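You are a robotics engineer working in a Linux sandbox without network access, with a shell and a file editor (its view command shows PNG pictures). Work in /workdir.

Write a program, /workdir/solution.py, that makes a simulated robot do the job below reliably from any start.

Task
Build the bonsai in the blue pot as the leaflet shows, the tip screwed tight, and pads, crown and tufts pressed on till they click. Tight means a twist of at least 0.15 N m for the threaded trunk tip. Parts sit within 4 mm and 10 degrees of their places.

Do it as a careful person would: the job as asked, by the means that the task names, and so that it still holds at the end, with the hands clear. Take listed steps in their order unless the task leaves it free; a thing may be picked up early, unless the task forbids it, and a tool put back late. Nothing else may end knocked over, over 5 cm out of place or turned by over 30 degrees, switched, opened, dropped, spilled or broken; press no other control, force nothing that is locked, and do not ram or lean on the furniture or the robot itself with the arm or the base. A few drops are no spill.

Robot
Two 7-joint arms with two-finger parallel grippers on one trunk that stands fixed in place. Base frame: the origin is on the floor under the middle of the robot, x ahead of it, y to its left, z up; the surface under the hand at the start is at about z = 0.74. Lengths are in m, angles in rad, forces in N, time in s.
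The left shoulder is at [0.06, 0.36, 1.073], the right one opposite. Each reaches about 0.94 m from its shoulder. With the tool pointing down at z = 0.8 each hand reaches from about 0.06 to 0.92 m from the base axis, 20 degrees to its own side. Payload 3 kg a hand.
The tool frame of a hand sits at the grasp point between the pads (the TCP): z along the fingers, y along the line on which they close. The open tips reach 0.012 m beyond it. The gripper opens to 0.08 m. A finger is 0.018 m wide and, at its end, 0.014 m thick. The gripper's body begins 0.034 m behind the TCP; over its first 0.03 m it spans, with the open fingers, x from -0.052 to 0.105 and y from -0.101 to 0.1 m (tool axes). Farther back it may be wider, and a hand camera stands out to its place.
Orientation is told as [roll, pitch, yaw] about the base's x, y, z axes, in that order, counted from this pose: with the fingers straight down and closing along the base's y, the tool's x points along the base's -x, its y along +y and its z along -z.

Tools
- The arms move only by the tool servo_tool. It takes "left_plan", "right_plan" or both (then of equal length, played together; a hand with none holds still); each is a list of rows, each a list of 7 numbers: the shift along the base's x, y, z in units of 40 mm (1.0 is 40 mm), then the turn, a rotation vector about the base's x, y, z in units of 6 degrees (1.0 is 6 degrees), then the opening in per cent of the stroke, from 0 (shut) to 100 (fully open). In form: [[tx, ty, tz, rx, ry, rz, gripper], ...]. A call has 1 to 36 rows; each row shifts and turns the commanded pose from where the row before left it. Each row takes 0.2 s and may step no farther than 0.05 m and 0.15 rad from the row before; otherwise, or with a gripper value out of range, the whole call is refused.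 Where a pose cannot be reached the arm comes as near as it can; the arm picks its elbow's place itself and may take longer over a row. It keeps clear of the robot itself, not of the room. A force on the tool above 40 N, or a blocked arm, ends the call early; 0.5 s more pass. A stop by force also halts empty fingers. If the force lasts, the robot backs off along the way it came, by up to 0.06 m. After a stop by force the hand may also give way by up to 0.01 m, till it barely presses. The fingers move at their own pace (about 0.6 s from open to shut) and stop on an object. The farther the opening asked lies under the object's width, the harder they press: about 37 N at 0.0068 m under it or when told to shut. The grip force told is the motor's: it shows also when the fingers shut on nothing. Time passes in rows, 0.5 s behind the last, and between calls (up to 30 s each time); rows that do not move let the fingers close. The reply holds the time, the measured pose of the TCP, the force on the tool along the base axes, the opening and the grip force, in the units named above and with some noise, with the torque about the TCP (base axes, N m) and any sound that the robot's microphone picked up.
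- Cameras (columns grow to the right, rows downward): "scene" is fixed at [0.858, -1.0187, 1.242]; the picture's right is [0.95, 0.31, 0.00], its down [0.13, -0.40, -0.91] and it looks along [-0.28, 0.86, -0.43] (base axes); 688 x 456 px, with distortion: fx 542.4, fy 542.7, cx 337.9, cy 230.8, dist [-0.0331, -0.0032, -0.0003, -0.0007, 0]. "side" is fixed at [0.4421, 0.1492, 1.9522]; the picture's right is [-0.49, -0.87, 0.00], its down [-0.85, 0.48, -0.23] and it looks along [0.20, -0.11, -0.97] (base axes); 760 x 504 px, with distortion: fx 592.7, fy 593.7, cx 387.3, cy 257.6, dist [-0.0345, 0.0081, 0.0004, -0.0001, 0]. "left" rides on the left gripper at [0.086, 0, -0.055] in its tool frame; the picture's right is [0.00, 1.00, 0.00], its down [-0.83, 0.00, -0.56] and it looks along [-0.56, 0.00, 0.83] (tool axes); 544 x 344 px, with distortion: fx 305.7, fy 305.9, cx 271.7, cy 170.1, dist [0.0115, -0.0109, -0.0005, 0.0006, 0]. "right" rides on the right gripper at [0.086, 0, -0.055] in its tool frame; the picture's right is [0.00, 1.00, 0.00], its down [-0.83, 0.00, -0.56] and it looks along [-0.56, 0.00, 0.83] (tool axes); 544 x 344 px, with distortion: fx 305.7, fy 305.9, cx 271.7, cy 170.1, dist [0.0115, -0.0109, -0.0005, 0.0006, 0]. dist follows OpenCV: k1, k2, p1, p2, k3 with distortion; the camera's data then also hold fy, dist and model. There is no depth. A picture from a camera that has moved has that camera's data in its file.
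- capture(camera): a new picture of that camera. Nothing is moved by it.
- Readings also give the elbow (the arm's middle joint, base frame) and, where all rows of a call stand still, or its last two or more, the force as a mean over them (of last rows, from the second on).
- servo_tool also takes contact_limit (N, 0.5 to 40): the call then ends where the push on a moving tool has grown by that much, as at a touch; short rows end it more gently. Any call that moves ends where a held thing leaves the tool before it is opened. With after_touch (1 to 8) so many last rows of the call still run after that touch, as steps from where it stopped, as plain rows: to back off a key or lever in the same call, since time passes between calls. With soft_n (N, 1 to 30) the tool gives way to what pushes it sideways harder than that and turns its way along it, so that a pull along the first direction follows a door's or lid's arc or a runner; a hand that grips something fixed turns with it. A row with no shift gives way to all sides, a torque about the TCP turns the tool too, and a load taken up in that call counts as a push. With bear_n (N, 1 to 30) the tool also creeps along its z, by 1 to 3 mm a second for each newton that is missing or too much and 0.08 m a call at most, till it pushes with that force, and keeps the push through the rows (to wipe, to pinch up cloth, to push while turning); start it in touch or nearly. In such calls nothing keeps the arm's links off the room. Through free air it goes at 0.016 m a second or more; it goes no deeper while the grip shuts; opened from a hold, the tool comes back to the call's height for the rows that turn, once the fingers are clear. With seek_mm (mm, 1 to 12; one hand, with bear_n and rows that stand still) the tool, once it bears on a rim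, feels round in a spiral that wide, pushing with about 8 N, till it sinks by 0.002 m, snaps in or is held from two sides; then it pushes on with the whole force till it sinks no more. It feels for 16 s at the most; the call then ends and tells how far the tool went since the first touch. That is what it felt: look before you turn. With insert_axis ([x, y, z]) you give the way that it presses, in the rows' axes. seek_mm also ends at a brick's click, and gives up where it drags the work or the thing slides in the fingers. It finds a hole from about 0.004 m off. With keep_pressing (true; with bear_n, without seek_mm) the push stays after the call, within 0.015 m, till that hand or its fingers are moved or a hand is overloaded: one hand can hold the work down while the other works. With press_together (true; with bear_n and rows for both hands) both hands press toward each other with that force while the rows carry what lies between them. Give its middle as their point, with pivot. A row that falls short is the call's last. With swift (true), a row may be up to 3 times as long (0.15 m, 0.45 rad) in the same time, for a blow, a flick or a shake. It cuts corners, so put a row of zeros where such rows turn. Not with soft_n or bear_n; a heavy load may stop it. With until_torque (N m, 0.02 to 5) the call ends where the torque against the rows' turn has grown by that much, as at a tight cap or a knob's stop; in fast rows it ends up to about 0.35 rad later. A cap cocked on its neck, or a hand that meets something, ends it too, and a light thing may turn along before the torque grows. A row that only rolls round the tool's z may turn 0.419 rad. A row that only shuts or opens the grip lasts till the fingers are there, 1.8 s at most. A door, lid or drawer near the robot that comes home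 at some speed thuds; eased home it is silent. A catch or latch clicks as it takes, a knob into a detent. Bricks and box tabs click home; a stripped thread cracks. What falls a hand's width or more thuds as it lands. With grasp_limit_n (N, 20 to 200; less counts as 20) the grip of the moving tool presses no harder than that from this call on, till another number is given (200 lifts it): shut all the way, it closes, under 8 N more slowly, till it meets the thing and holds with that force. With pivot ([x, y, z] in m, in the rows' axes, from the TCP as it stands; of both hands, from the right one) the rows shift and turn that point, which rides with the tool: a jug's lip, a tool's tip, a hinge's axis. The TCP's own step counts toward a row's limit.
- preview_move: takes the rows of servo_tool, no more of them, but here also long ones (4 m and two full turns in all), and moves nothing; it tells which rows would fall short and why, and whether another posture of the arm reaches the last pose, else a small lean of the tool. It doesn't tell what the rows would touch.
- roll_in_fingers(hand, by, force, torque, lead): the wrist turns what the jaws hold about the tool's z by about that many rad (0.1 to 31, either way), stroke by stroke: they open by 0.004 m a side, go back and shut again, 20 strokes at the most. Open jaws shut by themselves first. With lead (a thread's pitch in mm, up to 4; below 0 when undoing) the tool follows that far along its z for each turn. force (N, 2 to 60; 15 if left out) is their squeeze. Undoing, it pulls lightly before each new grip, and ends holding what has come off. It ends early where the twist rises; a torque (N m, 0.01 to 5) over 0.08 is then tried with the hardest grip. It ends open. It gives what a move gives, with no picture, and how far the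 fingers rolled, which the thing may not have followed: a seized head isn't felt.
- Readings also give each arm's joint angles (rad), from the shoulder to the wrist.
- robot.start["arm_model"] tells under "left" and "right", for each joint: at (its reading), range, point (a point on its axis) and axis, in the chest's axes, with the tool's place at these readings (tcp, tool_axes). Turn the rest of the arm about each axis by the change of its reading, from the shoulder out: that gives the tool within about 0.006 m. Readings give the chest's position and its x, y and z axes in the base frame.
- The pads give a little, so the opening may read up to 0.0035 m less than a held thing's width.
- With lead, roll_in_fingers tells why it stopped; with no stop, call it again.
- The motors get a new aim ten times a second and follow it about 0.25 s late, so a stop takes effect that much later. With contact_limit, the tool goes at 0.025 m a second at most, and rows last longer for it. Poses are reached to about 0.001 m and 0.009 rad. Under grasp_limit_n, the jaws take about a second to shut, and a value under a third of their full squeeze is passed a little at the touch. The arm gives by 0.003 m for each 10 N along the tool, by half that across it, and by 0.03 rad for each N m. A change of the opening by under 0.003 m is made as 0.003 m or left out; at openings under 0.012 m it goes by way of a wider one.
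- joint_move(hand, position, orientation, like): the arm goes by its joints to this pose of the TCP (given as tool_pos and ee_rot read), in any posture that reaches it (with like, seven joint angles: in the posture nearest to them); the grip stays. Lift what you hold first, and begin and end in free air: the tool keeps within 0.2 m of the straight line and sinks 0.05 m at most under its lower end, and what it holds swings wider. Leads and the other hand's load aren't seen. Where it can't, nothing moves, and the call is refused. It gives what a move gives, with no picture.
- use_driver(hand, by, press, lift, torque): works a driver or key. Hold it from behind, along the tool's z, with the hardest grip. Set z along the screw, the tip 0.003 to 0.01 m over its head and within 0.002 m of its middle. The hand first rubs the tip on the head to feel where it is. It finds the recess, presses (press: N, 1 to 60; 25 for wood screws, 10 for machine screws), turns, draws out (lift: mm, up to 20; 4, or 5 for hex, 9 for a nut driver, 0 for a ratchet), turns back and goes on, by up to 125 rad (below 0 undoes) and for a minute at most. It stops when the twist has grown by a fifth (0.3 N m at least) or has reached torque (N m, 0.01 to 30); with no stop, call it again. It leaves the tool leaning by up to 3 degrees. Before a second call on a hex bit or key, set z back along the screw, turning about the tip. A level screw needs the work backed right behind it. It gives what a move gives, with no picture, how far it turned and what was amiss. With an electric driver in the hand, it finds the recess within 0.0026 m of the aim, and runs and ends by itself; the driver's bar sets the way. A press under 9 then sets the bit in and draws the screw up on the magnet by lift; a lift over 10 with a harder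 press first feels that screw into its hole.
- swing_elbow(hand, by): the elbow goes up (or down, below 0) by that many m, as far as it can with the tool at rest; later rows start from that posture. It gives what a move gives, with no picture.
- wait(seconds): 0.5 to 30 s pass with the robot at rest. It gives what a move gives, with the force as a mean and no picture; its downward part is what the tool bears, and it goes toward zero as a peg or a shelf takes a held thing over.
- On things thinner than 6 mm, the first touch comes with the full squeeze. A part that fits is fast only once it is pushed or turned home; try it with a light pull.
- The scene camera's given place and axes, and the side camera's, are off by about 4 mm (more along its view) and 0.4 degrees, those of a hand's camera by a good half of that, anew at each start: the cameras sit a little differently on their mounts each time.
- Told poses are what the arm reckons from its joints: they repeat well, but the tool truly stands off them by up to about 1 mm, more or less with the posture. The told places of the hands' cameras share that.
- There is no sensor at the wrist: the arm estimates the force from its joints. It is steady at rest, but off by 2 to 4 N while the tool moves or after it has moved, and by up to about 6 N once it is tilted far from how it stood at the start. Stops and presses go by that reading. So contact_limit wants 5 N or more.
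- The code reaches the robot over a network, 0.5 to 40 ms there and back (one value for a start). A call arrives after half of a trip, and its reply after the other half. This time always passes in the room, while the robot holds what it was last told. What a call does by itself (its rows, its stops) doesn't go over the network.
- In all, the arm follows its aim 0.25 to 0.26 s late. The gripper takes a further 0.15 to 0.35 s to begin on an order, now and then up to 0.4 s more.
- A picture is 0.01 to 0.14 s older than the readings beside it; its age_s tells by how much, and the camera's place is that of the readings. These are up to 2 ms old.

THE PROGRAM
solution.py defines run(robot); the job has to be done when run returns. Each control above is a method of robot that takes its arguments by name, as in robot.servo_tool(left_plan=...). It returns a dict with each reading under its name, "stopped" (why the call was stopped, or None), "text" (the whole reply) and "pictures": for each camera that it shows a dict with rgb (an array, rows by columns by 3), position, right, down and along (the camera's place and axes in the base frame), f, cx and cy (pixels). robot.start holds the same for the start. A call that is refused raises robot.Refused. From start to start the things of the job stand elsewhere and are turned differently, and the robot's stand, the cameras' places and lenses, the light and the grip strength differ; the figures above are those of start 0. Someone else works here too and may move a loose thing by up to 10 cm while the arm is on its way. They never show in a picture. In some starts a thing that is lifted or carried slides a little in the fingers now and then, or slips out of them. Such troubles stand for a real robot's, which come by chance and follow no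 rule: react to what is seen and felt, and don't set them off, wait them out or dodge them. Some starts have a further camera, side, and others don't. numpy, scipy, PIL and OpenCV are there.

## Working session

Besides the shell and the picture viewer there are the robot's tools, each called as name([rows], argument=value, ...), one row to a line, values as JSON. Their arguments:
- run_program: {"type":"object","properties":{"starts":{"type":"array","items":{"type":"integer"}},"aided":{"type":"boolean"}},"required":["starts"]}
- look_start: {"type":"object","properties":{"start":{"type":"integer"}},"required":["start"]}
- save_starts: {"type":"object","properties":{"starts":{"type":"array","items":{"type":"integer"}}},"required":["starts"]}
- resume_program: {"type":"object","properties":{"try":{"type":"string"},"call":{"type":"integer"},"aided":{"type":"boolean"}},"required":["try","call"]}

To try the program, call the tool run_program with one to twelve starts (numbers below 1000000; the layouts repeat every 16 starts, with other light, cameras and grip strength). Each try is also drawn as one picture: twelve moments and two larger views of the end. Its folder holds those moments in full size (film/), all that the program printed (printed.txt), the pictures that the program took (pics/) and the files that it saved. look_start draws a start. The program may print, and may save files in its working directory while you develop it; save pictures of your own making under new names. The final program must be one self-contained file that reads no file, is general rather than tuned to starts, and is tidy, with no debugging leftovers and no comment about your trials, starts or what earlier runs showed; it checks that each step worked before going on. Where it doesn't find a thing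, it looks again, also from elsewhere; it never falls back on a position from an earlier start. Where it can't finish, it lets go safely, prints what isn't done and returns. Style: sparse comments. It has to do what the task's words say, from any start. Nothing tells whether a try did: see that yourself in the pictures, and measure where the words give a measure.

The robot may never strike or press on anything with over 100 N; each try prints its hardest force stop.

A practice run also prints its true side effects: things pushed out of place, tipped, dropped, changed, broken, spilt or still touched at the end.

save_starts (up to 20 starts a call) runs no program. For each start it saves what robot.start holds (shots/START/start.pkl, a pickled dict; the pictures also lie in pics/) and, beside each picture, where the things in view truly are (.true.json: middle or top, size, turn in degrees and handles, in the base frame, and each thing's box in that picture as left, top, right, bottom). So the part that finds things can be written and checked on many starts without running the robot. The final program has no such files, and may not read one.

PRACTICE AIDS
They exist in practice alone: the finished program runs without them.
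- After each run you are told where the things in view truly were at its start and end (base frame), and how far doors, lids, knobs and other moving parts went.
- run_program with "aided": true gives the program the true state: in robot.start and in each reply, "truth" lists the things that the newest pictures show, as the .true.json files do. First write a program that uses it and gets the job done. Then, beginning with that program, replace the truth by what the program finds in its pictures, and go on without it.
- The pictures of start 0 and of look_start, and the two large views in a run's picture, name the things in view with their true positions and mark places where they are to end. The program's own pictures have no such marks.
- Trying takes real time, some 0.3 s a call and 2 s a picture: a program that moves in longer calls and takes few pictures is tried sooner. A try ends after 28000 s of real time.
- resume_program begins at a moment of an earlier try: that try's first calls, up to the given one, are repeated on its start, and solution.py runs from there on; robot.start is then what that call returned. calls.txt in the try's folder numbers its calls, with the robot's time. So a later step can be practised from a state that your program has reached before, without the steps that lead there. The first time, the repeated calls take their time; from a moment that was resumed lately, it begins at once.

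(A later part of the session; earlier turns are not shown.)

View /workdir/tmp/a.png

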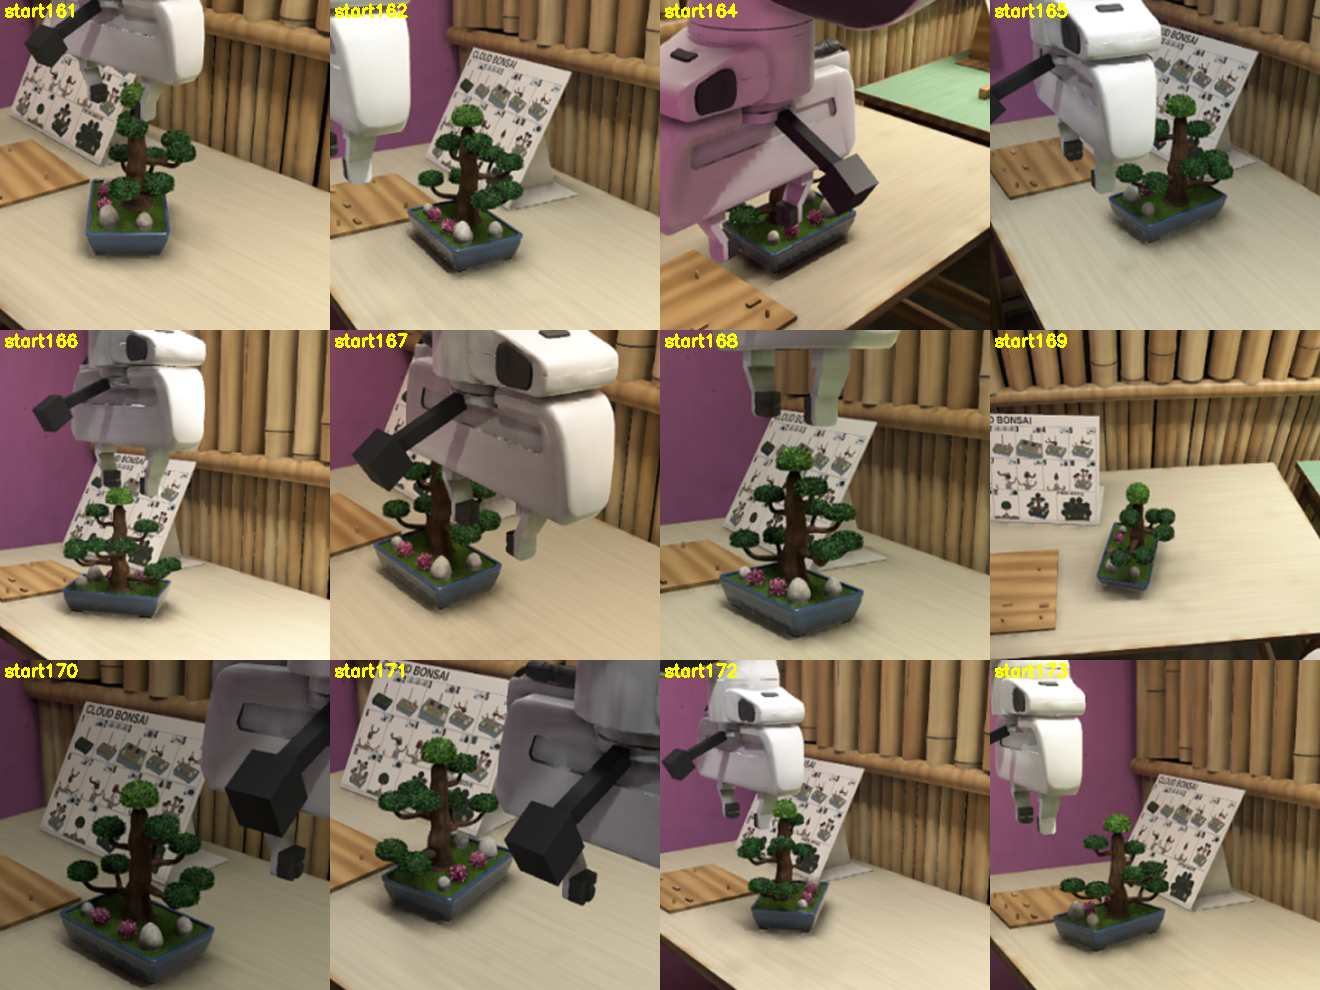

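```bash
cd /workdir; grep -n -B12 -A6 leant runs/065_start167/log.txt | cut -c1-260 | head -120
```

```text
1-[5|1|c4]     elbow 3 right [-0.18, -0.87, -0.21, 2.78, -0.17, 1.22, -0.26] [-0.18, -0.86, -0.21, 2.77, -0.17, 1.23, -0.26]
2-[63|5|c41]     elbow 2 right [-0.03, -0.9, -0.34, 2.77, -0.28, 1.25, -0.16] [-0.29, -0.85, -0.11, 2.77, -0.09, 1.22, -0.33]
3-[84|9|c50] pot [590.5  15.6 740.3] z[0.0, 0.0, 1.0] h-88.8 mounts [array([-1. ,  0.7,  2.9, -5.4,  4.6, -0.7,  3.2]), array([-2.4, -0.6, -4.1, -3.7,  2.7, -0.5,  1.5])]
4-[84|9|c50] loose 20 [('crown', 395, -248, 0), ('pad', 383, 22, 0), ('pad', 503, -418, 0), ('pad', 723, -415, 0), ('pad', 745, -183, 0), ('pad', 395, -393, 0), ('pad', 410, -138, 0), ('pad', 778, -283, 0), ('pad', 583, -198, 0), ('tuft', 385, -53, 0), ('tuft'
5-[84|22|c50] >> shift_pot [0. 0. 0.]mm [0. 0. 0.]deg
6-[84|22|c50] >> make_room 
7-[84|30|c50] >> move_aside ('tip', array([716.6, 111.3]))
8-[84|41|c50] plan tip left cost 2.86 lean 100 w 31 at [3.5 0.2 7.4] drop 0 from [719.7 123.1 761. ] z[-0.13, 0.01, -0.99] h-120.0 to [ 482.6 -205.8  761. ] z[-0.17, 0.15, -0.97] h120.9
9-[117|41|c53]    part [21] [ 1.1 -1.3  0.1]mm [ 3. -0.  1.]deg share 0.93 n82 last 0.93 n82
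10-[118|41|c55]    part [21, 22] [ 0.3 -0.5 -1. ]mm [3.6 0.2 0.5]deg share 0.91 n202 last 0.90 n115
11:[124|41|c60]     NOTE the left forearm leant on something, up to 5 N
12:[124|41|c61]     NOTE the left forearm leant on something, up to 8 N
13:[126|41|c62]     NOTE the left forearm leant on something, up to 7 N
14-[127|41|c62]   took tip w 0.0245 grip 24.9
15-[164|42|c83]     elbow 3 left [-0.09, -0.87, -0.29, 2.76, -0.24, 1.24, -0.2] [-0.18, -0.86, -0.21, 2.77, -0.17, 1.23, -0.26]
16-[175|48|c95] pot [590.6  15.7 740.2] z[-0.0, -0.0, 1.0] h-88.8 mounts [array([-1. ,  0.7,  2.9, -5.4,  4.6, -0.7,  3.2]), array([-2.4, -0.6, -4.1, -3.7,  2.7, -0.5,  1.5])]
17-[175|48|c95] loose 20 [('crown', 395, -248, 0), ('pad', 383, 22, 0), ('pad', 395, -393, 0), ('pad', 725, -415, 0), ('pad', 410, -138, 0), ('pad', 778, -283, 0), ('pad', 748, -183, 0), ('pad', 503, -418, 0), ('pad', 583, -198, 0), ('tuft', 753, 62, 0), ('tuf
18-[175|51|c95] == 0 large rock
19-[175|60|c95] plan large rock left cost 0.62 lean -8 w 36 at [0.  0.  7.5] drop 0 from [395.8  97.2 766.8] z[-0.07, 0.12, -0.99] h122.4 to [558.6 -50.4 803.9] z[-0.09, -0.1, -0.99] h-132.7
```

```bash
cd /workdir; wc -l src/*.py; cat tmp/mk.sh; cat tmp/w1.py; cat tmp/x2.py; cat tmp/dev.py
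```

```text
   112 src/a_base.py
   257 src/b_models.py
   259 src/c_view.py
   116 src/d_arm.py
   221 src/e_hand.py
   340 src/f_find.py
   207 src/g_bench.py
   230 src/h_plan.py
   765 src/i_job.py
  2507 total
#!/bin/bash
# mk.sh [extra files]: builds solution.py
cd /workdir; cat src/[a-z]_*.py "$@" > solution.py; python3 -m py_compile solution.py && wc -l solution.py
from sim import *
np.set_printoptions(precision=3,suppress=True,linewidth=200)
B=state('058_start147',263); b=B.bench; h=B.hands[1]
q=np.array([0.457, 0.915, -0.127, 1.497, -1.136, 0.981, -0.911])
T,axes,pts=h.chain.forward(q[None]); print(T[0]); print(pts[0])
balls=placed(b.pot,POT_BALLS); tall=balls[balls[:,2]>b.floor+.03]
print('rod top',balls[balls[:,2].argmax()])
for sw in (0,0.15,0.3):
    L=h.chain.links(q[None],sw); print('real',sw,ball_gap(L,tall))
qp,sl=h.chain.solve(T); print(qp,sl)
for sw in (0,0.15,0.3):
    L=h.chain.links(qp,sw); print('plan',sw,ball_gap(L,tall))
print('hand',hand_gap(T,0.026,balls))
L=h.chain.links(q[None],0)[0][:7]; top=balls[balls[:,2].argmax()]
print(np.linalg.norm(L[:,:3]-top[:3],axis=1)-L[:,3])
# rod top in forearm frame
wrist,elbow=pts[0,5],pts[0,3]; e=unit(elbow-wrist); inward=-np.sign(h.chain.point[1,1])*axes[0,5]
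d=top[:3]-wrist; print('along',d@e, (d@e)/norm(elbow-wrist),'inward',d@inward,'other',d@np.cross(e,inward), 'e.inw',e@inward)
G=shifted(T[0],UP*-0.045)
qp,sl=h.chain.solve(G[None]); print(qp,sl, h.arm_gap(qp,balls,b.floor,.15))
import json
from PIL import Image
out=[]
for name in ('259_scene','261_side'):
    j=json.load(open(f'/workdir/runs/059_start147/pics/{name}.json')); im=np.array(Image.open(f'/workdir/runs/059_start147/pics/{name}.png').convert('RGB'))
    P=np.array(j['position']); R=np.array([j['right'],j['down'],j['along']])
    im=cv2.resize(im,None,fx=3,fy=3,interpolation=cv2.INTER_CUBIC)
    def pr(p):
        c=R@(p-P); return (np.array([j['cx'],j['cy']])+j['f']*c[:2]/c[2]+.5)*3, j['f']/c[2]*3
    for l in L:
        uv,s=pr(l[:3]); cv2.circle(im,tuple(np.int32(uv)),int(s*l[3]),(255,0,0),1)
    for l in tall:
        uv,s=pr(l[:3]); cv2.circle(im,tuple(np.int32(uv)),1,(0,255,255),1)
    for p in pts[0]:
        uv,s=pr(p); cv2.circle(im,tuple(np.int32(uv)),4,(255,255,0),-1)
    u,v=np.int32(pr(pts[0,5])[0]); out.append(im[v-380:v+380,u-380:u+380])
Image.fromarray(np.hstack(out)).save('b.png')
Ti=inverse(T[0]); print('rod in tool'); print(apply(Ti,tall[tall[:,2]>0.9][:,:3])[::3]); print('wrist',apply(Ti,wrist))
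out=[]
for name in ('259_scene','261_side'):
    j=json.load(open(f'/workdir/runs/059_start147/pics/{name}.json')); im=np.array(Image.open(f'/workdir/runs/059_start147/pics/{name}.png').convert('RGB'))
    P=np.array(j['position']); R=np.array([j['right'],j['down'],j['along']])
    im=cv2.resize(im,None,fx=4,fy=4,interpolation=cv2.INTER_CUBIC)
    def pr(p):
        c=R@(p-P); return (np.array([j['cx'],j['cy']])+j['f']*c[:2]/c[2]+.5)*4, j['f']/c[2]*4
    for z,r,col in ((-.112,.046,(255,0,0)),(-.16,.046,(255,0,0)),(-.215,.046,(255,0,0)),(-.255,.046,(0,0,255))):
        uv,s=pr(apply(T[0],[0,0,z])); cv2.circle(im,tuple(np.int32(uv)),int(s*r),col,1)
    u,v=np.int32(pr(apply(T[0],[0,0,-.2]))[0]); out.append(im[v-300:v+300,u-330:u+330])
Image.fromarray(np.hstack(out)).save('b.png')
def run(robot):
    B=_resume(robot,'060_start163',47); b=B.bench
    for h in B.hands: h.aim=h.tool
    b.parts('medium rock')[0].sure=False
    try:
        for i,s in enumerate(B.steps[:4]):
            if not B.attempt(s,i>0): break
        B.free_hands()
        for h in B.hands: B.park(h)
    finally: _dump()


# ================================================================ DEV
import time as _time, pickle as _pickle
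np.set_printoptions(precision=1, suppress=True, linewidth=200)
_R = {'calls': 0, 'states': {}}
_LOG = open("log.txt", "w")
def _log(*a):
    print(f"[{_R['r'].get('t', 0):.0f}|{_time.process_time():.0f}|c{_R['calls']}]", *a, flush=True, file=_LOG)
def _p(T): return f"{T[:3, 3] * 1e3} z{T[:3, 2].round(2).tolist()} h{np.degrees(heading(T[:3, 0])):.1f}"
def _d(A, B):
    d = difference(A, B); return f"{d[:3] * 1e3}mm {np.degrees(d[3:])}deg"
def _wrap(cls, name, after):
    f = getattr(cls, name)
    def g(self, *a, **k):
        return after(f, self, *a, **k)
    setattr(cls, name, g)
class _Count:
    def __init__(s, r): s.r = r; s.start = r.start; s.Refused = r.Refused
    def __getattr__(s, k):
        f = getattr(s.r, k)
        def g(**a):
            _R['calls'] += 1
            return f(**a)
        return g
def _init(f, self, robot):
    f(self, _Count(robot)); _R['r'] = self.hands[0].readings; _R['b'] = self; _R['n'] = 0
_wrap(Builder, '__init__', _init)
def _note(f, self, reply):
    st = str(reply['stopped'])
    for line in reply['text'].splitlines() if 'leant' in reply['text'] else ():
        if 'leant' in line: _log('    NOTE', line[:160])
    if (reply['stopped'] and 'changed by as' not in st) or reply.get('heard') or 'fingers rolled' in reply:
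        _log('   ', self.name, 'stopped:', st[:150], '| heard', reply.get('heard'), 'F', reply[self.name + '_force'], 'w', reply[self.name + '_gripper_width'], 'z', reply[self.name + '_tool_pos'][2],
             [(k[-12:], v) for k, v in reply.items() if 'went' in k or 'rolled' in k])
    return f(self, reply)
_wrap(Hand, 'note', _note)
def _look(f, self):
    pic = self.robot.capture(camera=self.name)["pictures"][self.name]
    v = self.view(pic); _R['n'] += 1; v.n = _R['n']
    _R.setdefault('views', {})[v.n] = (self.name, {k: x for k, x in pic.items() if k != 'rgb'}, self.mount.copy(), self.gain.copy(), v.tool, v.width, v.load)
    return v
_wrap(Hand, 'look', _look)
_fit = fit_pose
_fb = fit_best
def fit_best(model, starts, views, hidden, spread, reaches=(5, 3, 2)):
    tag, _R['tag'] = _R.get('tag'), None
    try: fit = _fb(model, starts, views, hidden, spread, reaches)
    finally: _R['tag'] = tag
    _rec(model, starts[0], views, fit); return fit
def fit_pose(model, start, views, *a, **k):
    return _rec(model, start, views, _fit(model, start, views, *a, **k))
def _rec(model, start, views, fit):
    if _R.get('tag'):
        _log('  ', _R['tag'], [v.n for v in views], _d(fit.T, start), f"share {fit.share():.2f} n{len(fit.seen)} last {fit.seen[-fit.latest:].mean() if fit.latest else 0:.2f} n{fit.latest}")
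        _R.setdefault('fits', []).append((_R['tag'], [v.n for v in views], model.points.astype('f4'), model.pieces, start, fit.T))
    return fit
def _tag(name):
    def w(f, self, *a, **k):
        _R['tag'] = name
        try: return f(self, *a, **k)
        finally: _R['tag'] = None
    return w
def _insp(f, self, part):
    f(self, part); _log('inspect', part.kind, _p(part.T), part.sure, part in self.bench.loose, _R['n'])
_wrap(Builder, 'inspect', _insp)
def _perch(f, self, kind, views):
    fit = f(self, kind, views); _log('perched', kind, [v.n for v in views], _p(fit.T), f'{fit.share():.2f} n{len(fit.seen)}')
    _R.setdefault('fits', []).append(('perch', [v.n for v in views], MODELS[kind].points, MODELS[kind].pieces, fit.T, fit.T)); return fit
_wrap(Bench, 'find_perched', _perch)
for _n in ('refit_part', 'refit_pot', 'refit_built'): _wrap(Builder, _n, _tag(_n[6:]))
_fh = Builder.fit_held
Builder.fit_held = staticmethod(lambda *a: _tag('held')(lambda s, *a: _fh(*a), None, *a))
def _state(self):
    b = self.bench
    return _pickle.dumps((dict(b.__dict__, loose=[(p.kind, p.T) for p in b.loose], built=len(b.built)), self.pot_home,
                          [(h.mount, h.gain, h.aim, h.opening) for h in self.hands]))
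def _stock(f, self):
    f(self); b = self.bench
    _log('pot', _p(b.pot), 'mounts', [(h.mount * 1e3) for h in self.hands])
    _log('loose', len(b.loose), [(p.kind, *(p.T[:2, 3] * 1e3).round().astype(int).tolist(), round(np.degrees(tilt_of(p.T)))) for p in b.loose])
    _R['states'][_R['calls']] = _state(self)
    if 'bench' not in _R:
        _R['bench'] = _pickle.dumps((dict(b.__dict__, loose=[(p.kind, p.T) for p in b.loose], built=[]), {k: v for k, v in self.hands[0].robot.start.items() if k != 'pictures'}))
        open('bench.pkl', 'wb').write(_R['bench'])
_wrap(Builder, 'take_stock', _stock)
def _take(f, self, part, p):
    T = p.hold.T
    _log('plan', part.kind, p.hand.name, f"cost {p.cost:.2f} lean {np.degrees(np.arctan2(-T[0, 2], -T[2, 2])):.0f} w {p.hold.width * 1e3:.0f} at {apply(T, grip_point(part.kind)) * 1e3} drop {p.hold.drop * 1e3:.0f}", 'from', _p(p.start @ inverse(T)), 'to', _p(p.goal @ inverse(T)))
    r = f(self, part, p)
    _log('  took' if r else '  REPLAN', part.kind, 'w', p.hand.width, 'grip', p.hand.readings[p.hand.name + '_finger_force'])
    return r
_wrap(Builder, 'take', _take)
def _say(name, text):
    def w(f, self, *a, **k):
        _log('>>', name, text(self, *a)); return f(self, *a, **k)
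    _wrap(Builder, name, w)
_say('move_aside', lambda s, p, *a: (p.kind, p.T[:2, 3] * 1e3))
_say('shift_pot', lambda s, T: _d(T, s.bench.pot))
def _bare(f, self, balls, views):
    r = f(self, balls, views); _log('looks_bare', r, [v.n for v in views]); return r
_wrap(Bench, 'looks_bare', _bare)
def _fp(f, self, views):
    tag, _R['tag'] = _R.get('tag'), _R.get('tag') or 'gripped'
    try: return f(self, views)
    finally: _R['tag'] = tag
_wrap(Bench, 'fit_pot', _fp)
_say('make_room', lambda s: '')
_say('confirm', lambda *a: '')
_say('straighten', lambda s, st: round(np.degrees(st.askew), 1))
_wrap(Hand, 'raise_elbow', lambda f, s: (lambda q, c: (f(s), _R['calls'] > c + 1 and _log('    elbow', _R['calls'] - c, s.name, q.round(2).tolist(), s.joints.round(2).tolist())))(s.joints, _R['calls']))
_lower = Builder.lower
def _lw(hand, goal, by):
    h = _lower(hand, goal, by); _R['goal'] = goal
    _log(f'  lowered to {h * 1e3:.1f} (asked {by * 1e3:.0f}) off', _d(hand.tool @ hand.hold, goal), 'F', hand.readings[hand.name + '_force'], 'w', hand.width); return h
Builder.lower = staticmethod(_lw)
def _press(f, self, force, seek=0):
    f(self, force, seek); _log(f'  pressed {force} seek {seek} off', _d(self.tool @ self.hold if self.part else self.tool, _R['goal']), 'F', self.readings[self.name + '_force'], 'w', self.width)
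_wrap(Hand, 'press', _press)
def _do(f, self, step):
    _log('==', self.steps.index(step), step.name); _R['states'][_R['calls']] = _state(self); f(self, step)
_wrap(Builder, 'do', _do)
_print = print
def print(*a, **k):
    _print(*a, **k)
    if 'file' not in k:
        _print('!!!', *a, file=_LOG, flush=True)
        import sys, traceback
        if sys.exc_info()[0] not in (None, Trouble): _print(traceback.format_exc(), file=_LOG, flush=True)
def _rt(f, self, tools, goal):
    try: f(self, tools, goal)
    finally:
        q = self.chain.solve(goal[None])[0][0]
        if np.abs(q - self.joints).max() > 0.8 or norm(difference(self.tool, goal)[:3]) > 0.003:
            _log('    travel', self.name, _d(self.tool, goal), 'ik', q.round(2).tolist(), 'real', self.joints.round(2).tolist())
_wrap(Hand, 'run_through', _rt)
_run = run
def _dump(): _pickle.dump({k: _R.get(k) for k in ('views', 'fits', 'states')}, open('dev.pkl', 'wb'))
def run(robot):
    try: _run(robot)
    finally: _dump()
def _resume(robot, folder, call):
    start = _pickle.load(open(f'/workdir/runs/{folder}/bench.pkl', 'rb'))[1]
    start['pictures'] = _pickle.load(open('/workdir/shots/0/start.pkl', 'rb'))['pictures']
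    d, home, hs = _pickle.loads(_pickle.load(open(f'/workdir/runs/{folder}/dev.pkl', 'rb'))['states'][call])
    class R:
        def __getattr__(s, k): return getattr(robot, k)
    r = R(); r.start = start
    B = Builder(r)
    B.hands[0].readings.update(robot.start)
    b = B.bench; b.__dict__.update(d); b.loose = [Part(*p) for p in d['loose']]; b.built = B.steps[:d['built']]; B.pot_home = home; b.map_obstacles()
    for h, (m, g, aim, o) in zip(B.hands, hs):
        h.mount[:] = m; h.gain[:] = g; h.aim = aim; h.opening = o; h.camera = pose(np.array([[0, 1, 0], [-.8305, 0, -.557], [-.557, 0, .8305]]).T, [.086, 0, -.055])
    _R['calls'] = call; _R['bench'] = 1
    open('bench.pkl', 'wb').write(open(f'/workdir/runs/{folder}/bench.pkl', 'rb').read())
    return B
def _ho(f, self, giver, p):
    _log('hand_over', giver.name, 'giver', _p(p.start @ inverse(giver.hold)), 'taker', _p(p.start @ inverse(p.hold.T)))
    f(self, giver, p); _log('  handed w', p.hand.width, 'F', [h.readings[h.name + '_force'] for h in self.hands])
_wrap(Builder, 'hand_over', _ho)
def _ph(f, self, step):
    _log('>> push_home', step.name); f(self, step); _log('   pushed', step.clicked)
_wrap(Builder, 'push_home', _ph)
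```

```bash
cd /workdir; cat src/a_base.py src/d_arm.py src/e_hand.py
```

```text
"""Builds the cloud bonsai kit with two arms, guided by the hand cameras."""
from collections import Counter
from copy import copy
from functools import cache, cached_property
from itertools import chain, combinations, product

import cv2
import numpy as np
from scipy.interpolate import CubicSpline
from scipy.optimize import linear_sum_assignment
from scipy.spatial import ConvexHull
from scipy.spatial.distance import cdist
from scipy.spatial.transform import Rotation

MM = 1e-3
UP = np.array([0.0, 0.0, 1.0])
DOWNWARD = np.diag([-1.0, 1.0, -1.0])
HANDS = ("left", "right")


# ---------------------------------------------------------------- geometry

def unit(v):
    v = np.asarray(v, float)
    return v / np.maximum(np.linalg.norm(v, axis=-1, keepdims=True), 1e-12)


def norm(v):
    return float(np.linalg.norm(v))


def turn(rotvec):
    return cv2.Rodrigues(np.asarray(rotvec, float))[0]


def rotvec(R):
    return Rotation.from_matrix(R).as_rotvec()


def yawed(angle):
    return turn(UP * angle)


def align(a, b):
    """The smallest turn that takes direction a to direction b."""
    axis = np.cross(unit(a), unit(b))
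    return turn(unit(axis) * np.arctan2(norm(axis), unit(a) @ unit(b)))


def pose(R=None, p=(0, 0, 0)):
    T = np.eye(4)
    T[:3, 3] = p
    if R is not None:
        T[:3, :3] = R
    return T


def inverse(T):
    return pose(T[:3, :3].T, -T[:3, :3].T @ T[:3, 3])


def apply(T, points):
    return np.asarray(points, float) @ T[:3, :3].T + T[:3, 3]


def shifted(T, by):
    return pose(T[:3, :3], T[:3, 3] + by)


def backed(tool, by):
    return tool @ pose(None, -UP * by)


def nudged(T, step):
    """T shifted by step[:3] and turned about its origin by step[3:]."""
    return pose(turn(step[3:]) @ T[:3, :3], T[:3, 3] + step[:3])


def swung(T, centre, angle):
    """T turned about the upright through a point."""
    return pose(yawed(angle), centre - yawed(angle) @ centre) @ T


def difference(A, B):
    """The shift and turn that take pose B to pose A."""
    return np.r_[A[:3, 3] - B[:3, 3], rotvec(A[:3, :3] @ B[:3, :3].T)]


def untwisted(T, like):
    """T with its turn about its own z taken from `like`."""
    return pose(align(like[:3, 2], T[:3, 2]) @ like[:3, :3], T[:3, 3])


def facing(place, yaw=0.0, pitch=0.0):
    """A tool pose, in degrees from straight down; a negative pitch lifts the camera's side."""
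    return pose(yawed(np.radians(yaw)) @ turn([0, -np.radians(pitch), 0]) @ DOWNWARD, place)


def heading(v):
    return float(np.arctan2(v[1], v[0]))


def tilt_of(T):
    return float(np.arccos(np.clip(T[2, 2], -1, 1)))


def ring(x, y, z, r, n=16):
    a = np.arange(n) * 2 * np.pi / n
    return np.c_[x + r * np.cos(a), y + r * np.sin(a), np.full(n, z)]


YAWS = np.array([pose(yawed(yaw)) for yaw in np.radians(np.arange(0, 360, 10))])


# ---------------------------------------------------------------- reach and clearance

class Chain:
    """An arm's kinematics, for many postures at once."""

    def __init__(self, model, chest):
        self.at, self.range = np.array(model["at"]), np.array(model["range"])
        self.axis = unit(np.array(model["axis"]) @ chest[:3, :3].T)
        self.point = apply(chest, model["point"])
        self.tool = chest @ pose(Rotation.from_matrix(np.array(model["tool_axes"]).T).as_matrix(), model["tcp"])
        shoulder, elbow, wrist = self.point[[1, 3, 5]]
        self.wrist, self.span = apply(inverse(self.tool), wrist), norm(elbow - shoulder) + norm(wrist - elbow)

    def within_reach(self, goals):
        """A quick test: whether the stretched arm is long enough."""
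        shoulder = np.einsum("nji,nj->ni", goals[:, :3, :3], self.point[1] - goals[:, :3, 3])
        aside = np.linalg.norm(shoulder[:, :2], axis=1) - norm(self.wrist[:2])
        return np.hypot(aside, shoulder[:, 2] - self.wrist[2]) < self.span

    def forward(self, q):
        """Tool poses, and each joint's axis and a point on it."""
        T = np.tile(np.eye(4), (len(q), 1, 1))
        axes, points, step = np.zeros((len(q), 7, 3)), np.zeros((len(q), 7, 3)), T.copy()
        for j, (axis, point) in enumerate(zip(self.axis, self.point)):
            axes[:, j], points[:, j] = T[:, :3, :3] @ axis, T[:, :3, :3] @ point + T[:, :3, 3]
            step[:, :3, :3] = Rotation.from_rotvec(np.outer(q[:, j] - self.at[j], axis)).as_matrix()
            step[:, :3, 3] = point - step[:, :3, :3] @ point
            T = T @ step
        return T @ self.tool, axes, points

    def solve(self, goals, seed=None):
        """Postures for the goals with the elbow up, and how far each keeps from the joints' ends (below 0: missed)."""
        low, high = self.range.T
        q = np.tile(self.at if seed is None else seed, (len(goals), 1))
        for _ in range(30):
            T, axes, points = self.forward(q)
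            spin = Rotation.from_matrix(goals[:, :3, :3] @ T[:, :3, :3].transpose(0, 2, 1)).as_rotvec()
            miss = np.c_[goals[:, :3, 3] - T[:, :3, 3], 0.3 * spin]
            J = np.concatenate([np.cross(axes, T[:, None, :3, 3] - points), 0.3 * axes], -1)
            drift = -q * [0, 0, 0.3, 0, 0.05, 0, 0]
            rest = miss - np.einsum("nji,nj->ni", J, drift)
            step = drift + (J @ np.linalg.solve(J.transpose(0, 2, 1) @ J + 4e-4 * np.eye(6), rest[..., None]))[..., 0]
            q = q + step / np.maximum(np.abs(step[:, :6]).max(1, keepdims=True) / 0.35, 1)
            q[:, :6] = np.clip(q[:, :6], low[:6] + [0, 0, 0, STRAIGHT, 0, 0], high[:6])
        middle = (low[6] + high[6]) / 2
        q[:, 6] = (q[:, 6] - middle + np.pi) % (2 * np.pi) - np.pi + middle
        slack = np.minimum(q - low - [0, 0, 0, STRAIGHT, 0, 0, 0], high - q).min(1)
        missed = np.linalg.norm(miss, axis=1)
        return np.clip(q, low, high), np.where(missed < 0.002, slack, -missed)

    def links(self, q, swivel):
        """Balls that cover the wrist and the forearm, which may stand that far turned about the tool."""
        _, axes, points = self.forward(q)
        wrist, elbow, inward = points[:, 5], points[:, 3], -np.sign(self.point[1, 1]) * axes[:, 5]
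        centres = np.stack([wrist + (elbow - wrist) * along + inward * aside for along, aside in FOREARM], 1)
        swing = np.cross(axes[:, 6, None], centres - points[:, 6, None]) * swivel
        centres = np.hstack([centres - swing, centres, centres + swing])
        return np.dstack([centres, np.full(centres.shape[:2], 0.057)])


# Points in the forearm, as shares of its length and m inward.
FOREARM = [(0, 0), (0.25, 0), (0.5, 0), (0.75, 0), (0, 0.07), (0.17, 0.07), (0.35, 0.05)]
STRAIGHT = 0.42  # the elbow's reading, above its lower end, at full stretch
# The hand in the tool frame, as boxes (x0, x1, y0, y1, z0, z1) with a rounding radius, in mm.
HAND_BOXES = [(-20, 20, -101, 101, -45, -34, 0), (-27, 27, -102, 102, -60, -45, 0), (-32, 32, -103, 103, -107, -60, 0),
              (-53, -28, -16, 16, -85, -44, 0), (73, 106, -16, 16, -86, -50, 0), (28, 55, -8, 8, -102, -78, 0),
              (55, 80, -8, 8, -92, -68, 0), (-25, 25, -92, 92, -140, -107, 0), (0, 0, 0, 0, -262, -112, 46)]


def hand_boxes(width):
    """The middles, half sizes and radii of the fingers' and the hand's boxes."""
    y = width / 2 / MM
    fingers = [(-x, x, *sorted((s * (y + y0), s * (y + y1))), z0, z1, 0) for s in (-1, 1)
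               for x, y0, y1, z0, z1 in ((9.5, 0, 15, -10, 12), (10, 4, 21, -20, -10), (11, 8, 27, -34, -20))]
    boxes = np.array(fingers + HAND_BOXES, float) * MM
    return (boxes[:, 1:6:2] + boxes[:, 0:6:2]) / 2, (boxes[:, 1:6:2] - boxes[:, 0:6:2]) / 2, boxes[:, 6]


def hand_balls(width):
    """Points all over the hand, in the tool frame."""
    lattice = np.mgrid[-1:1:3j, -1:1:9j, -1:1:3j].reshape(3, -1).T
    return np.vstack([balls_at(centre + lattice * half, radius) for centre, half, radius in zip(*hand_boxes(width))])


def placed(T, balls):
    return np.c_[apply(T, balls[:, :3]), balls[:, 3]]


def hand_height(tools, width):
    """For each tool pose, the height of the hand's lowest point."""
    centre, half, radius = hand_boxes(width)
    up = tools[:, 2, :3]
    return (tools[:, 2, 3, None] + up @ centre.T - np.abs(up) @ half.T - radius).min(1)


def hand_gap(tools, width, balls):
    """For each tool pose, the least distance from the hand to the balls."""
    centre, half, radius = hand_boxes(width)
    gap = np.full(len(tools), 0.1)
    for i, T in enumerate(tools):
        local = (balls[:, :3] - T[:3, 3]) @ T[:3, :3]
        near = np.all(np.abs(local - [0.026, 0, -0.148]) < np.array([0.12, 0.145, 0.203]) + balls[:, 3:], 1)
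        if near.any():
            outside = np.abs(local[near, None] - centre) - half
            depth = np.linalg.norm(np.maximum(outside, 0), axis=-1) + np.minimum(outside.max(-1), 0)
            gap[i] = (depth - radius - balls[near, 3:]).min()
    return gap


def ball_gap(movers, balls):
    """For each set of moving balls, its least distance to the fixed ones."""
    if not len(balls):
        return np.full(len(movers), 0.1)
    return np.array([(cdist(m[:, :3], balls[:, :3]) - m[:, 3:] - balls[:, 3]).min() for m in movers])


# ---------------------------------------------------------------- one arm with its hand and camera

FAST, SLOW, CREEP = 0.04, 0.005, 0.002  # m a row
TOUCH = 8.0
OPEN = 0.08


class Trouble(Exception):
    """A step went wrong and has to be begun afresh."""


class Hand:
    def __init__(self, robot, name, readings):
        self.robot, self.name, self.readings = robot, name, readings
        chest = pose(np.array(robot.start["chest axes"]).T, robot.start["chest position"])
        self.chain = Chain(robot.start["arm_model"][name], chest)
        self.side = 1 if name == "left" else -1
        self.home, self.off_limits = facing((0.33, self.side * 0.48, 1.08)), np.zeros((0, 4))
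        self.mount, self.gain = np.zeros(7), np.ones(3)
        self.aim, self.opening = self.tool, OPEN
        self.part = self.hold = self.seen = None  # what is held, its pose in the tool frame, and as the camera has it
        self.gripped, self.clicked = 0.0, False
        self.camera = inverse(self.tool) @ self.view(robot.start["pictures"][name]).told

    @property
    def tool(self):
        R = Rotation.from_euler("xyz", self.readings[self.name + "_ee_rot"]).as_matrix()
        return pose(R @ DOWNWARD, self.readings[self.name + "_tool_pos"])

    @property
    def width(self):
        return self.readings[self.name + "_gripper_width"]

    @property
    def joints(self):
        """The joints' readings; a shoulder that has flipped over is told as its twin that stands the same."""
        q = np.array(self.readings[self.name + "_joint angles"])
        if abs(q[0]) + abs(q[2]) > np.pi:
            q[:3] = q[0] - np.pi * np.sign(q[0]), -q[1], q[2] - np.pi * np.sign(q[2])
        return q

    @property
    def lost(self):
        return self.part is not None and self.width < max(self.gripped - 0.009, 0.002)

    def check_load(self):
        if self.lost:
            raise Trouble(f"the {self.part.name} slipped out")

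    def note(self, reply):
        self.readings.update(reply)
        self.clicked |= any(sound in str(reply.get("heard")) for sound in ("snap", "click"))
        if reply["stopped"]:
            self.aim = self.tool
        if self.part is not None and "left the tool" in str(reply["stopped"]):
            self.gripped = np.inf
        return reply

    def play(self, steps, **options):
        rows = [[*map(float, d[:3] / 0.04), *map(float, np.degrees(d[3:]) / 6), float(100 * self.opening / OPEN)]
                for d in steps]
        for first in range(0, len(rows), 36):
            reply = self.note(self.robot.servo_tool(**{self.name + "_plan": rows[first:first + 36]}, **options))
            if reply["stopped"]:
                break
        return reply

    def follow(self, *legs, **options):
        """Goes straight from pose to pose; each leg is a pose and the length of its rows."""
        lag = difference(self.tool, self.aim)
        at, steps = nudged(self.aim, lag * (0.3 if norm(lag[:3]) < 0.002 else 1)), []
        for T, step in legs:
            d = difference(T, at)
            n = int(max(1, np.ceil(norm(d[:3]) / step), np.ceil(norm(d[3:]) / 0.14)))
            at, steps = T, steps + [d / n] * n
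        self.aim = at
        return self.play(steps, **options)

    def go(self, T, step=FAST):
        self.go_through((T, step))

    def go_through(self, *legs):
        stopped = self.follow(*legs)["stopped"]
        self.check_load()
        if stopped:
            raise Trouble(f"the {self.name} arm met something")

    def settle(self, T):
        for _ in range(3):
            self.go(T, 0.015)
            if norm(difference(self.tool, T)[:3]) < 0.0006:
                break

    def feel(self, T):
        """Goes to T slowly, ending at a touch; tells how far it stayed off."""
        way = T[:3, 3] - self.tool[:3, 3]
        near = [(shifted(T, -unit(way) * 0.014), SLOW)] if norm(way) > 0.018 else []
        self.follow(*near, (T, CREEP), contact_limit=TOUCH)
        return norm(T[:3, 3] - self.tool[:3, 3])

    def rise(self, by, step=0.015):
        self.go(shifted(self.tool, UP * by), step)

    def jaws(self, opening):
        self.opening = min(opening, OPEN)
        self.play([np.zeros(6)])

    def press(self, force, seek=0):
        """Bears straight down, feeling round for a hole if asked."""
        options = {"seek_mm": seek} if seek else {}
        self.play([np.zeros(6)] * (3 if seek else 7), bear_n=force, insert_axis=[0, 0, -1], **options)
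        self.aim = self.tool

    def twist(self, torque, squeeze):
        """Grips and turns clockwise a little; tells whether the twist grew to that torque."""
        self.opening = 0.0
        self.play([np.zeros(6)], grasp_limit_n=squeeze)
        reply = self.play([np.r_[0, 0, 0, -0.05 * UP]] * 14, until_torque=torque)
        self.aim = self.tool
        return "torque" in str(reply["stopped"])

    def turn_wrist(self, angle):
        """Turns the last joint to that reading."""
        by, axis = angle - self.joints[6], self.chain.forward(self.joints[None])[1][0, 6]
        rows = int(abs(by) / 0.14) + 1
        self.play([np.r_[0, 0, 0, axis * by / rows]] * rows)
        self.aim = self.tool

    def view(self, picture):
        return View(picture, self.mount, self.gain, self.tool, self.width, self.part and (self.part.kind, self.hold))

    def look(self):
        return self.view(self.robot.capture(camera=self.name)["pictures"][self.name])

    def bulk(self, tool):
        """The hand and forearm at that pose as an obstacle to the other arm."""
        body = balls_at(apply(tool, [[0.02, y, z] for y in (-0.06, 0.06) for z in (-0.04, -0.12)]), 0.09)
        return np.vstack([body, self.chain.links(self.chain.solve(tool[None])[0], 0.1)[0]])

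    def rate(self, tools, width, balls, floor, top):
        """The cost of coming down on each pose from `top` above: tight room, strained joints and far reach count."""
        room, slack = np.full((2, len(tools)), 1.0)
        balls = np.vstack([balls, self.off_limits + [0, 0, 0, 0.03]])
        alive = np.flatnonzero((hand_height(tools, width) > floor + 0.0012) & self.chain.within_reach(tools))
        for rise in (0, top, *np.arange(0.012, top, 0.018)):
            poses = pose(None, UP * rise) @ tools[alive]
            room[alive] = np.minimum(room[alive], hand_gap(poses, width, balls) + 0.002 * (rise == 0))
            alive, poses = alive[room[alive] > 0.0028], poses[room[alive] > 0.0028]
            if len(alive) and rise in (0, top):
                postures, spare = self.chain.solve(poses)
                slack[alive] = np.minimum(slack[alive], spare)
                room[alive] = np.minimum(room[alive], self.arm_gap(postures, balls, floor, 0.15))
                alive = alive[(room[alive] > 0.0028) & (slack[alive] > 0.1)]
        cost = np.full(len(tools), np.inf)
        cost[alive] = (0.8 * ramp(room, 0.008, 0.003) + 0.1 * ramp(room, 0.03, 0) + 0.7 * ramp(slack, 0.5, 0.1)
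                       + ramp(-self.side * tools[:, 1, 3], 0.05, 0.4)
                       + ramp(np.abs(tools[:, 1, 3] - 0.25 * tools[:, 1, 2]), 0.6, 0.8))[alive]
        return cost

    def clears(self, tool, balls, floor):
        tools = np.array([tool, shifted(tool, UP * 0.02)])
        width = self.opening or self.width
        return hand_height(tools, width)[0] > floor and hand_gap(tools, width, balls).min() > -0.0005

    def fingertips(self):
        """Balls just beyond the ends of the fingers."""
        ends = apply(self.tool, [[0, s * (self.width / 2 + 0.007), 0.012] for s in (-1, 1)])
        return balls_at(ends - UP * 0.003, 0.004)

    def arm_gap(self, postures, balls, floor, swivel):
        links, tall = self.chain.links(postures, swivel), balls[balls[:, 2] > floor + 0.03]
        return np.minimum(ball_gap(links, tall), links[..., 2].min(1) - floor - 0.09) - 0.005

    def travel(self, goal, balls, floor):
        """Goes up, across by the joints and down, no higher than it takes to keep clear."""
        best, width, balls = None, max(self.width, self.opening), np.vstack([balls, self.off_limits])
        for height in floor + np.arange(0.06, 0.45, 0.03):
            ends = np.array([shifted(T, UP * max(0, height - T[2, 3])) for T in (self.tool, goal)])
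            first, last = self.chain.solve(ends[:1], self.joints)[0], self.chain.solve(ends[1:])[0]
            postures = first + np.linspace(0, 1, int(np.abs(last - first).max() / 0.03) + 3)[:, None] * (last - first)
            tools = self.chain.forward(postures)[0]
            room = np.min([hand_gap(tools, width, balls), hand_height(tools, width) - floor,
                           self.arm_gap(postures, balls, floor, 0.3)], 0)
            if self.part is not None:
                load = np.array([placed(T @ self.hold, BALLS[self.part.kind]) for T in tools])
                room = np.minimum(room, np.minimum(ball_gap(load, balls), load[..., 2].min(1) - floor - 0.02))
            along = np.linalg.norm(tools[:, None, :3, 3] - ends[:, :3, 3], axis=-1).min(1)
            turned = np.minimum(*(np.abs(postures - q).max(1) for q in (first, last)))
            spare = (room - np.minimum(0.002 + 0.5 * along + 0.05 * turned, 0.022)).min()
            if best is None or spare > best[0]:
                best = spare, tools
            if spare > 0:
                break
        spare, tools = best
        if spare < -0.015:
            raise Trouble(f"no clear way for the {self.name} arm")
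        self.run_through(tools, goal)

    def raise_elbow(self):
        """Brings the elbow back up where the arm has drifted from the posture that its plans assume."""
        planned = self.chain.forward(self.chain.solve(self.tool[None])[0])[2][0, 3]
        for _ in range(3):
            off = planned - self.readings[self.name + "_elbow"]
            if norm(off) > 0.035 and off[2] > 0.003:
                self.note(self.robot.swing_elbow(hand=self.name, by=0.15))

    def run_through(self, tools, goal):
        way = [tools[0]]
        for T, after in zip(tools[1:], tools[2:]):
            d = difference(after, way[-1])
            if norm(d[:3]) > FAST or norm(d[3:]) > 0.14:
                way.append(T)
        self.go_through((way[0], 0.03), *((T, FAST) for T in way + [tools[-1]]))
        self.raise_elbow()
        if norm(difference(self.tool, goal)[:3]) > 0.002:
            self.go(goal, 0.025)
        miss = difference(self.tool, goal)
        if norm(miss[:3]) > 0.006 or norm(miss[3:]) > 0.05:
            raise Trouble(f"the {self.name} arm fell short")
```

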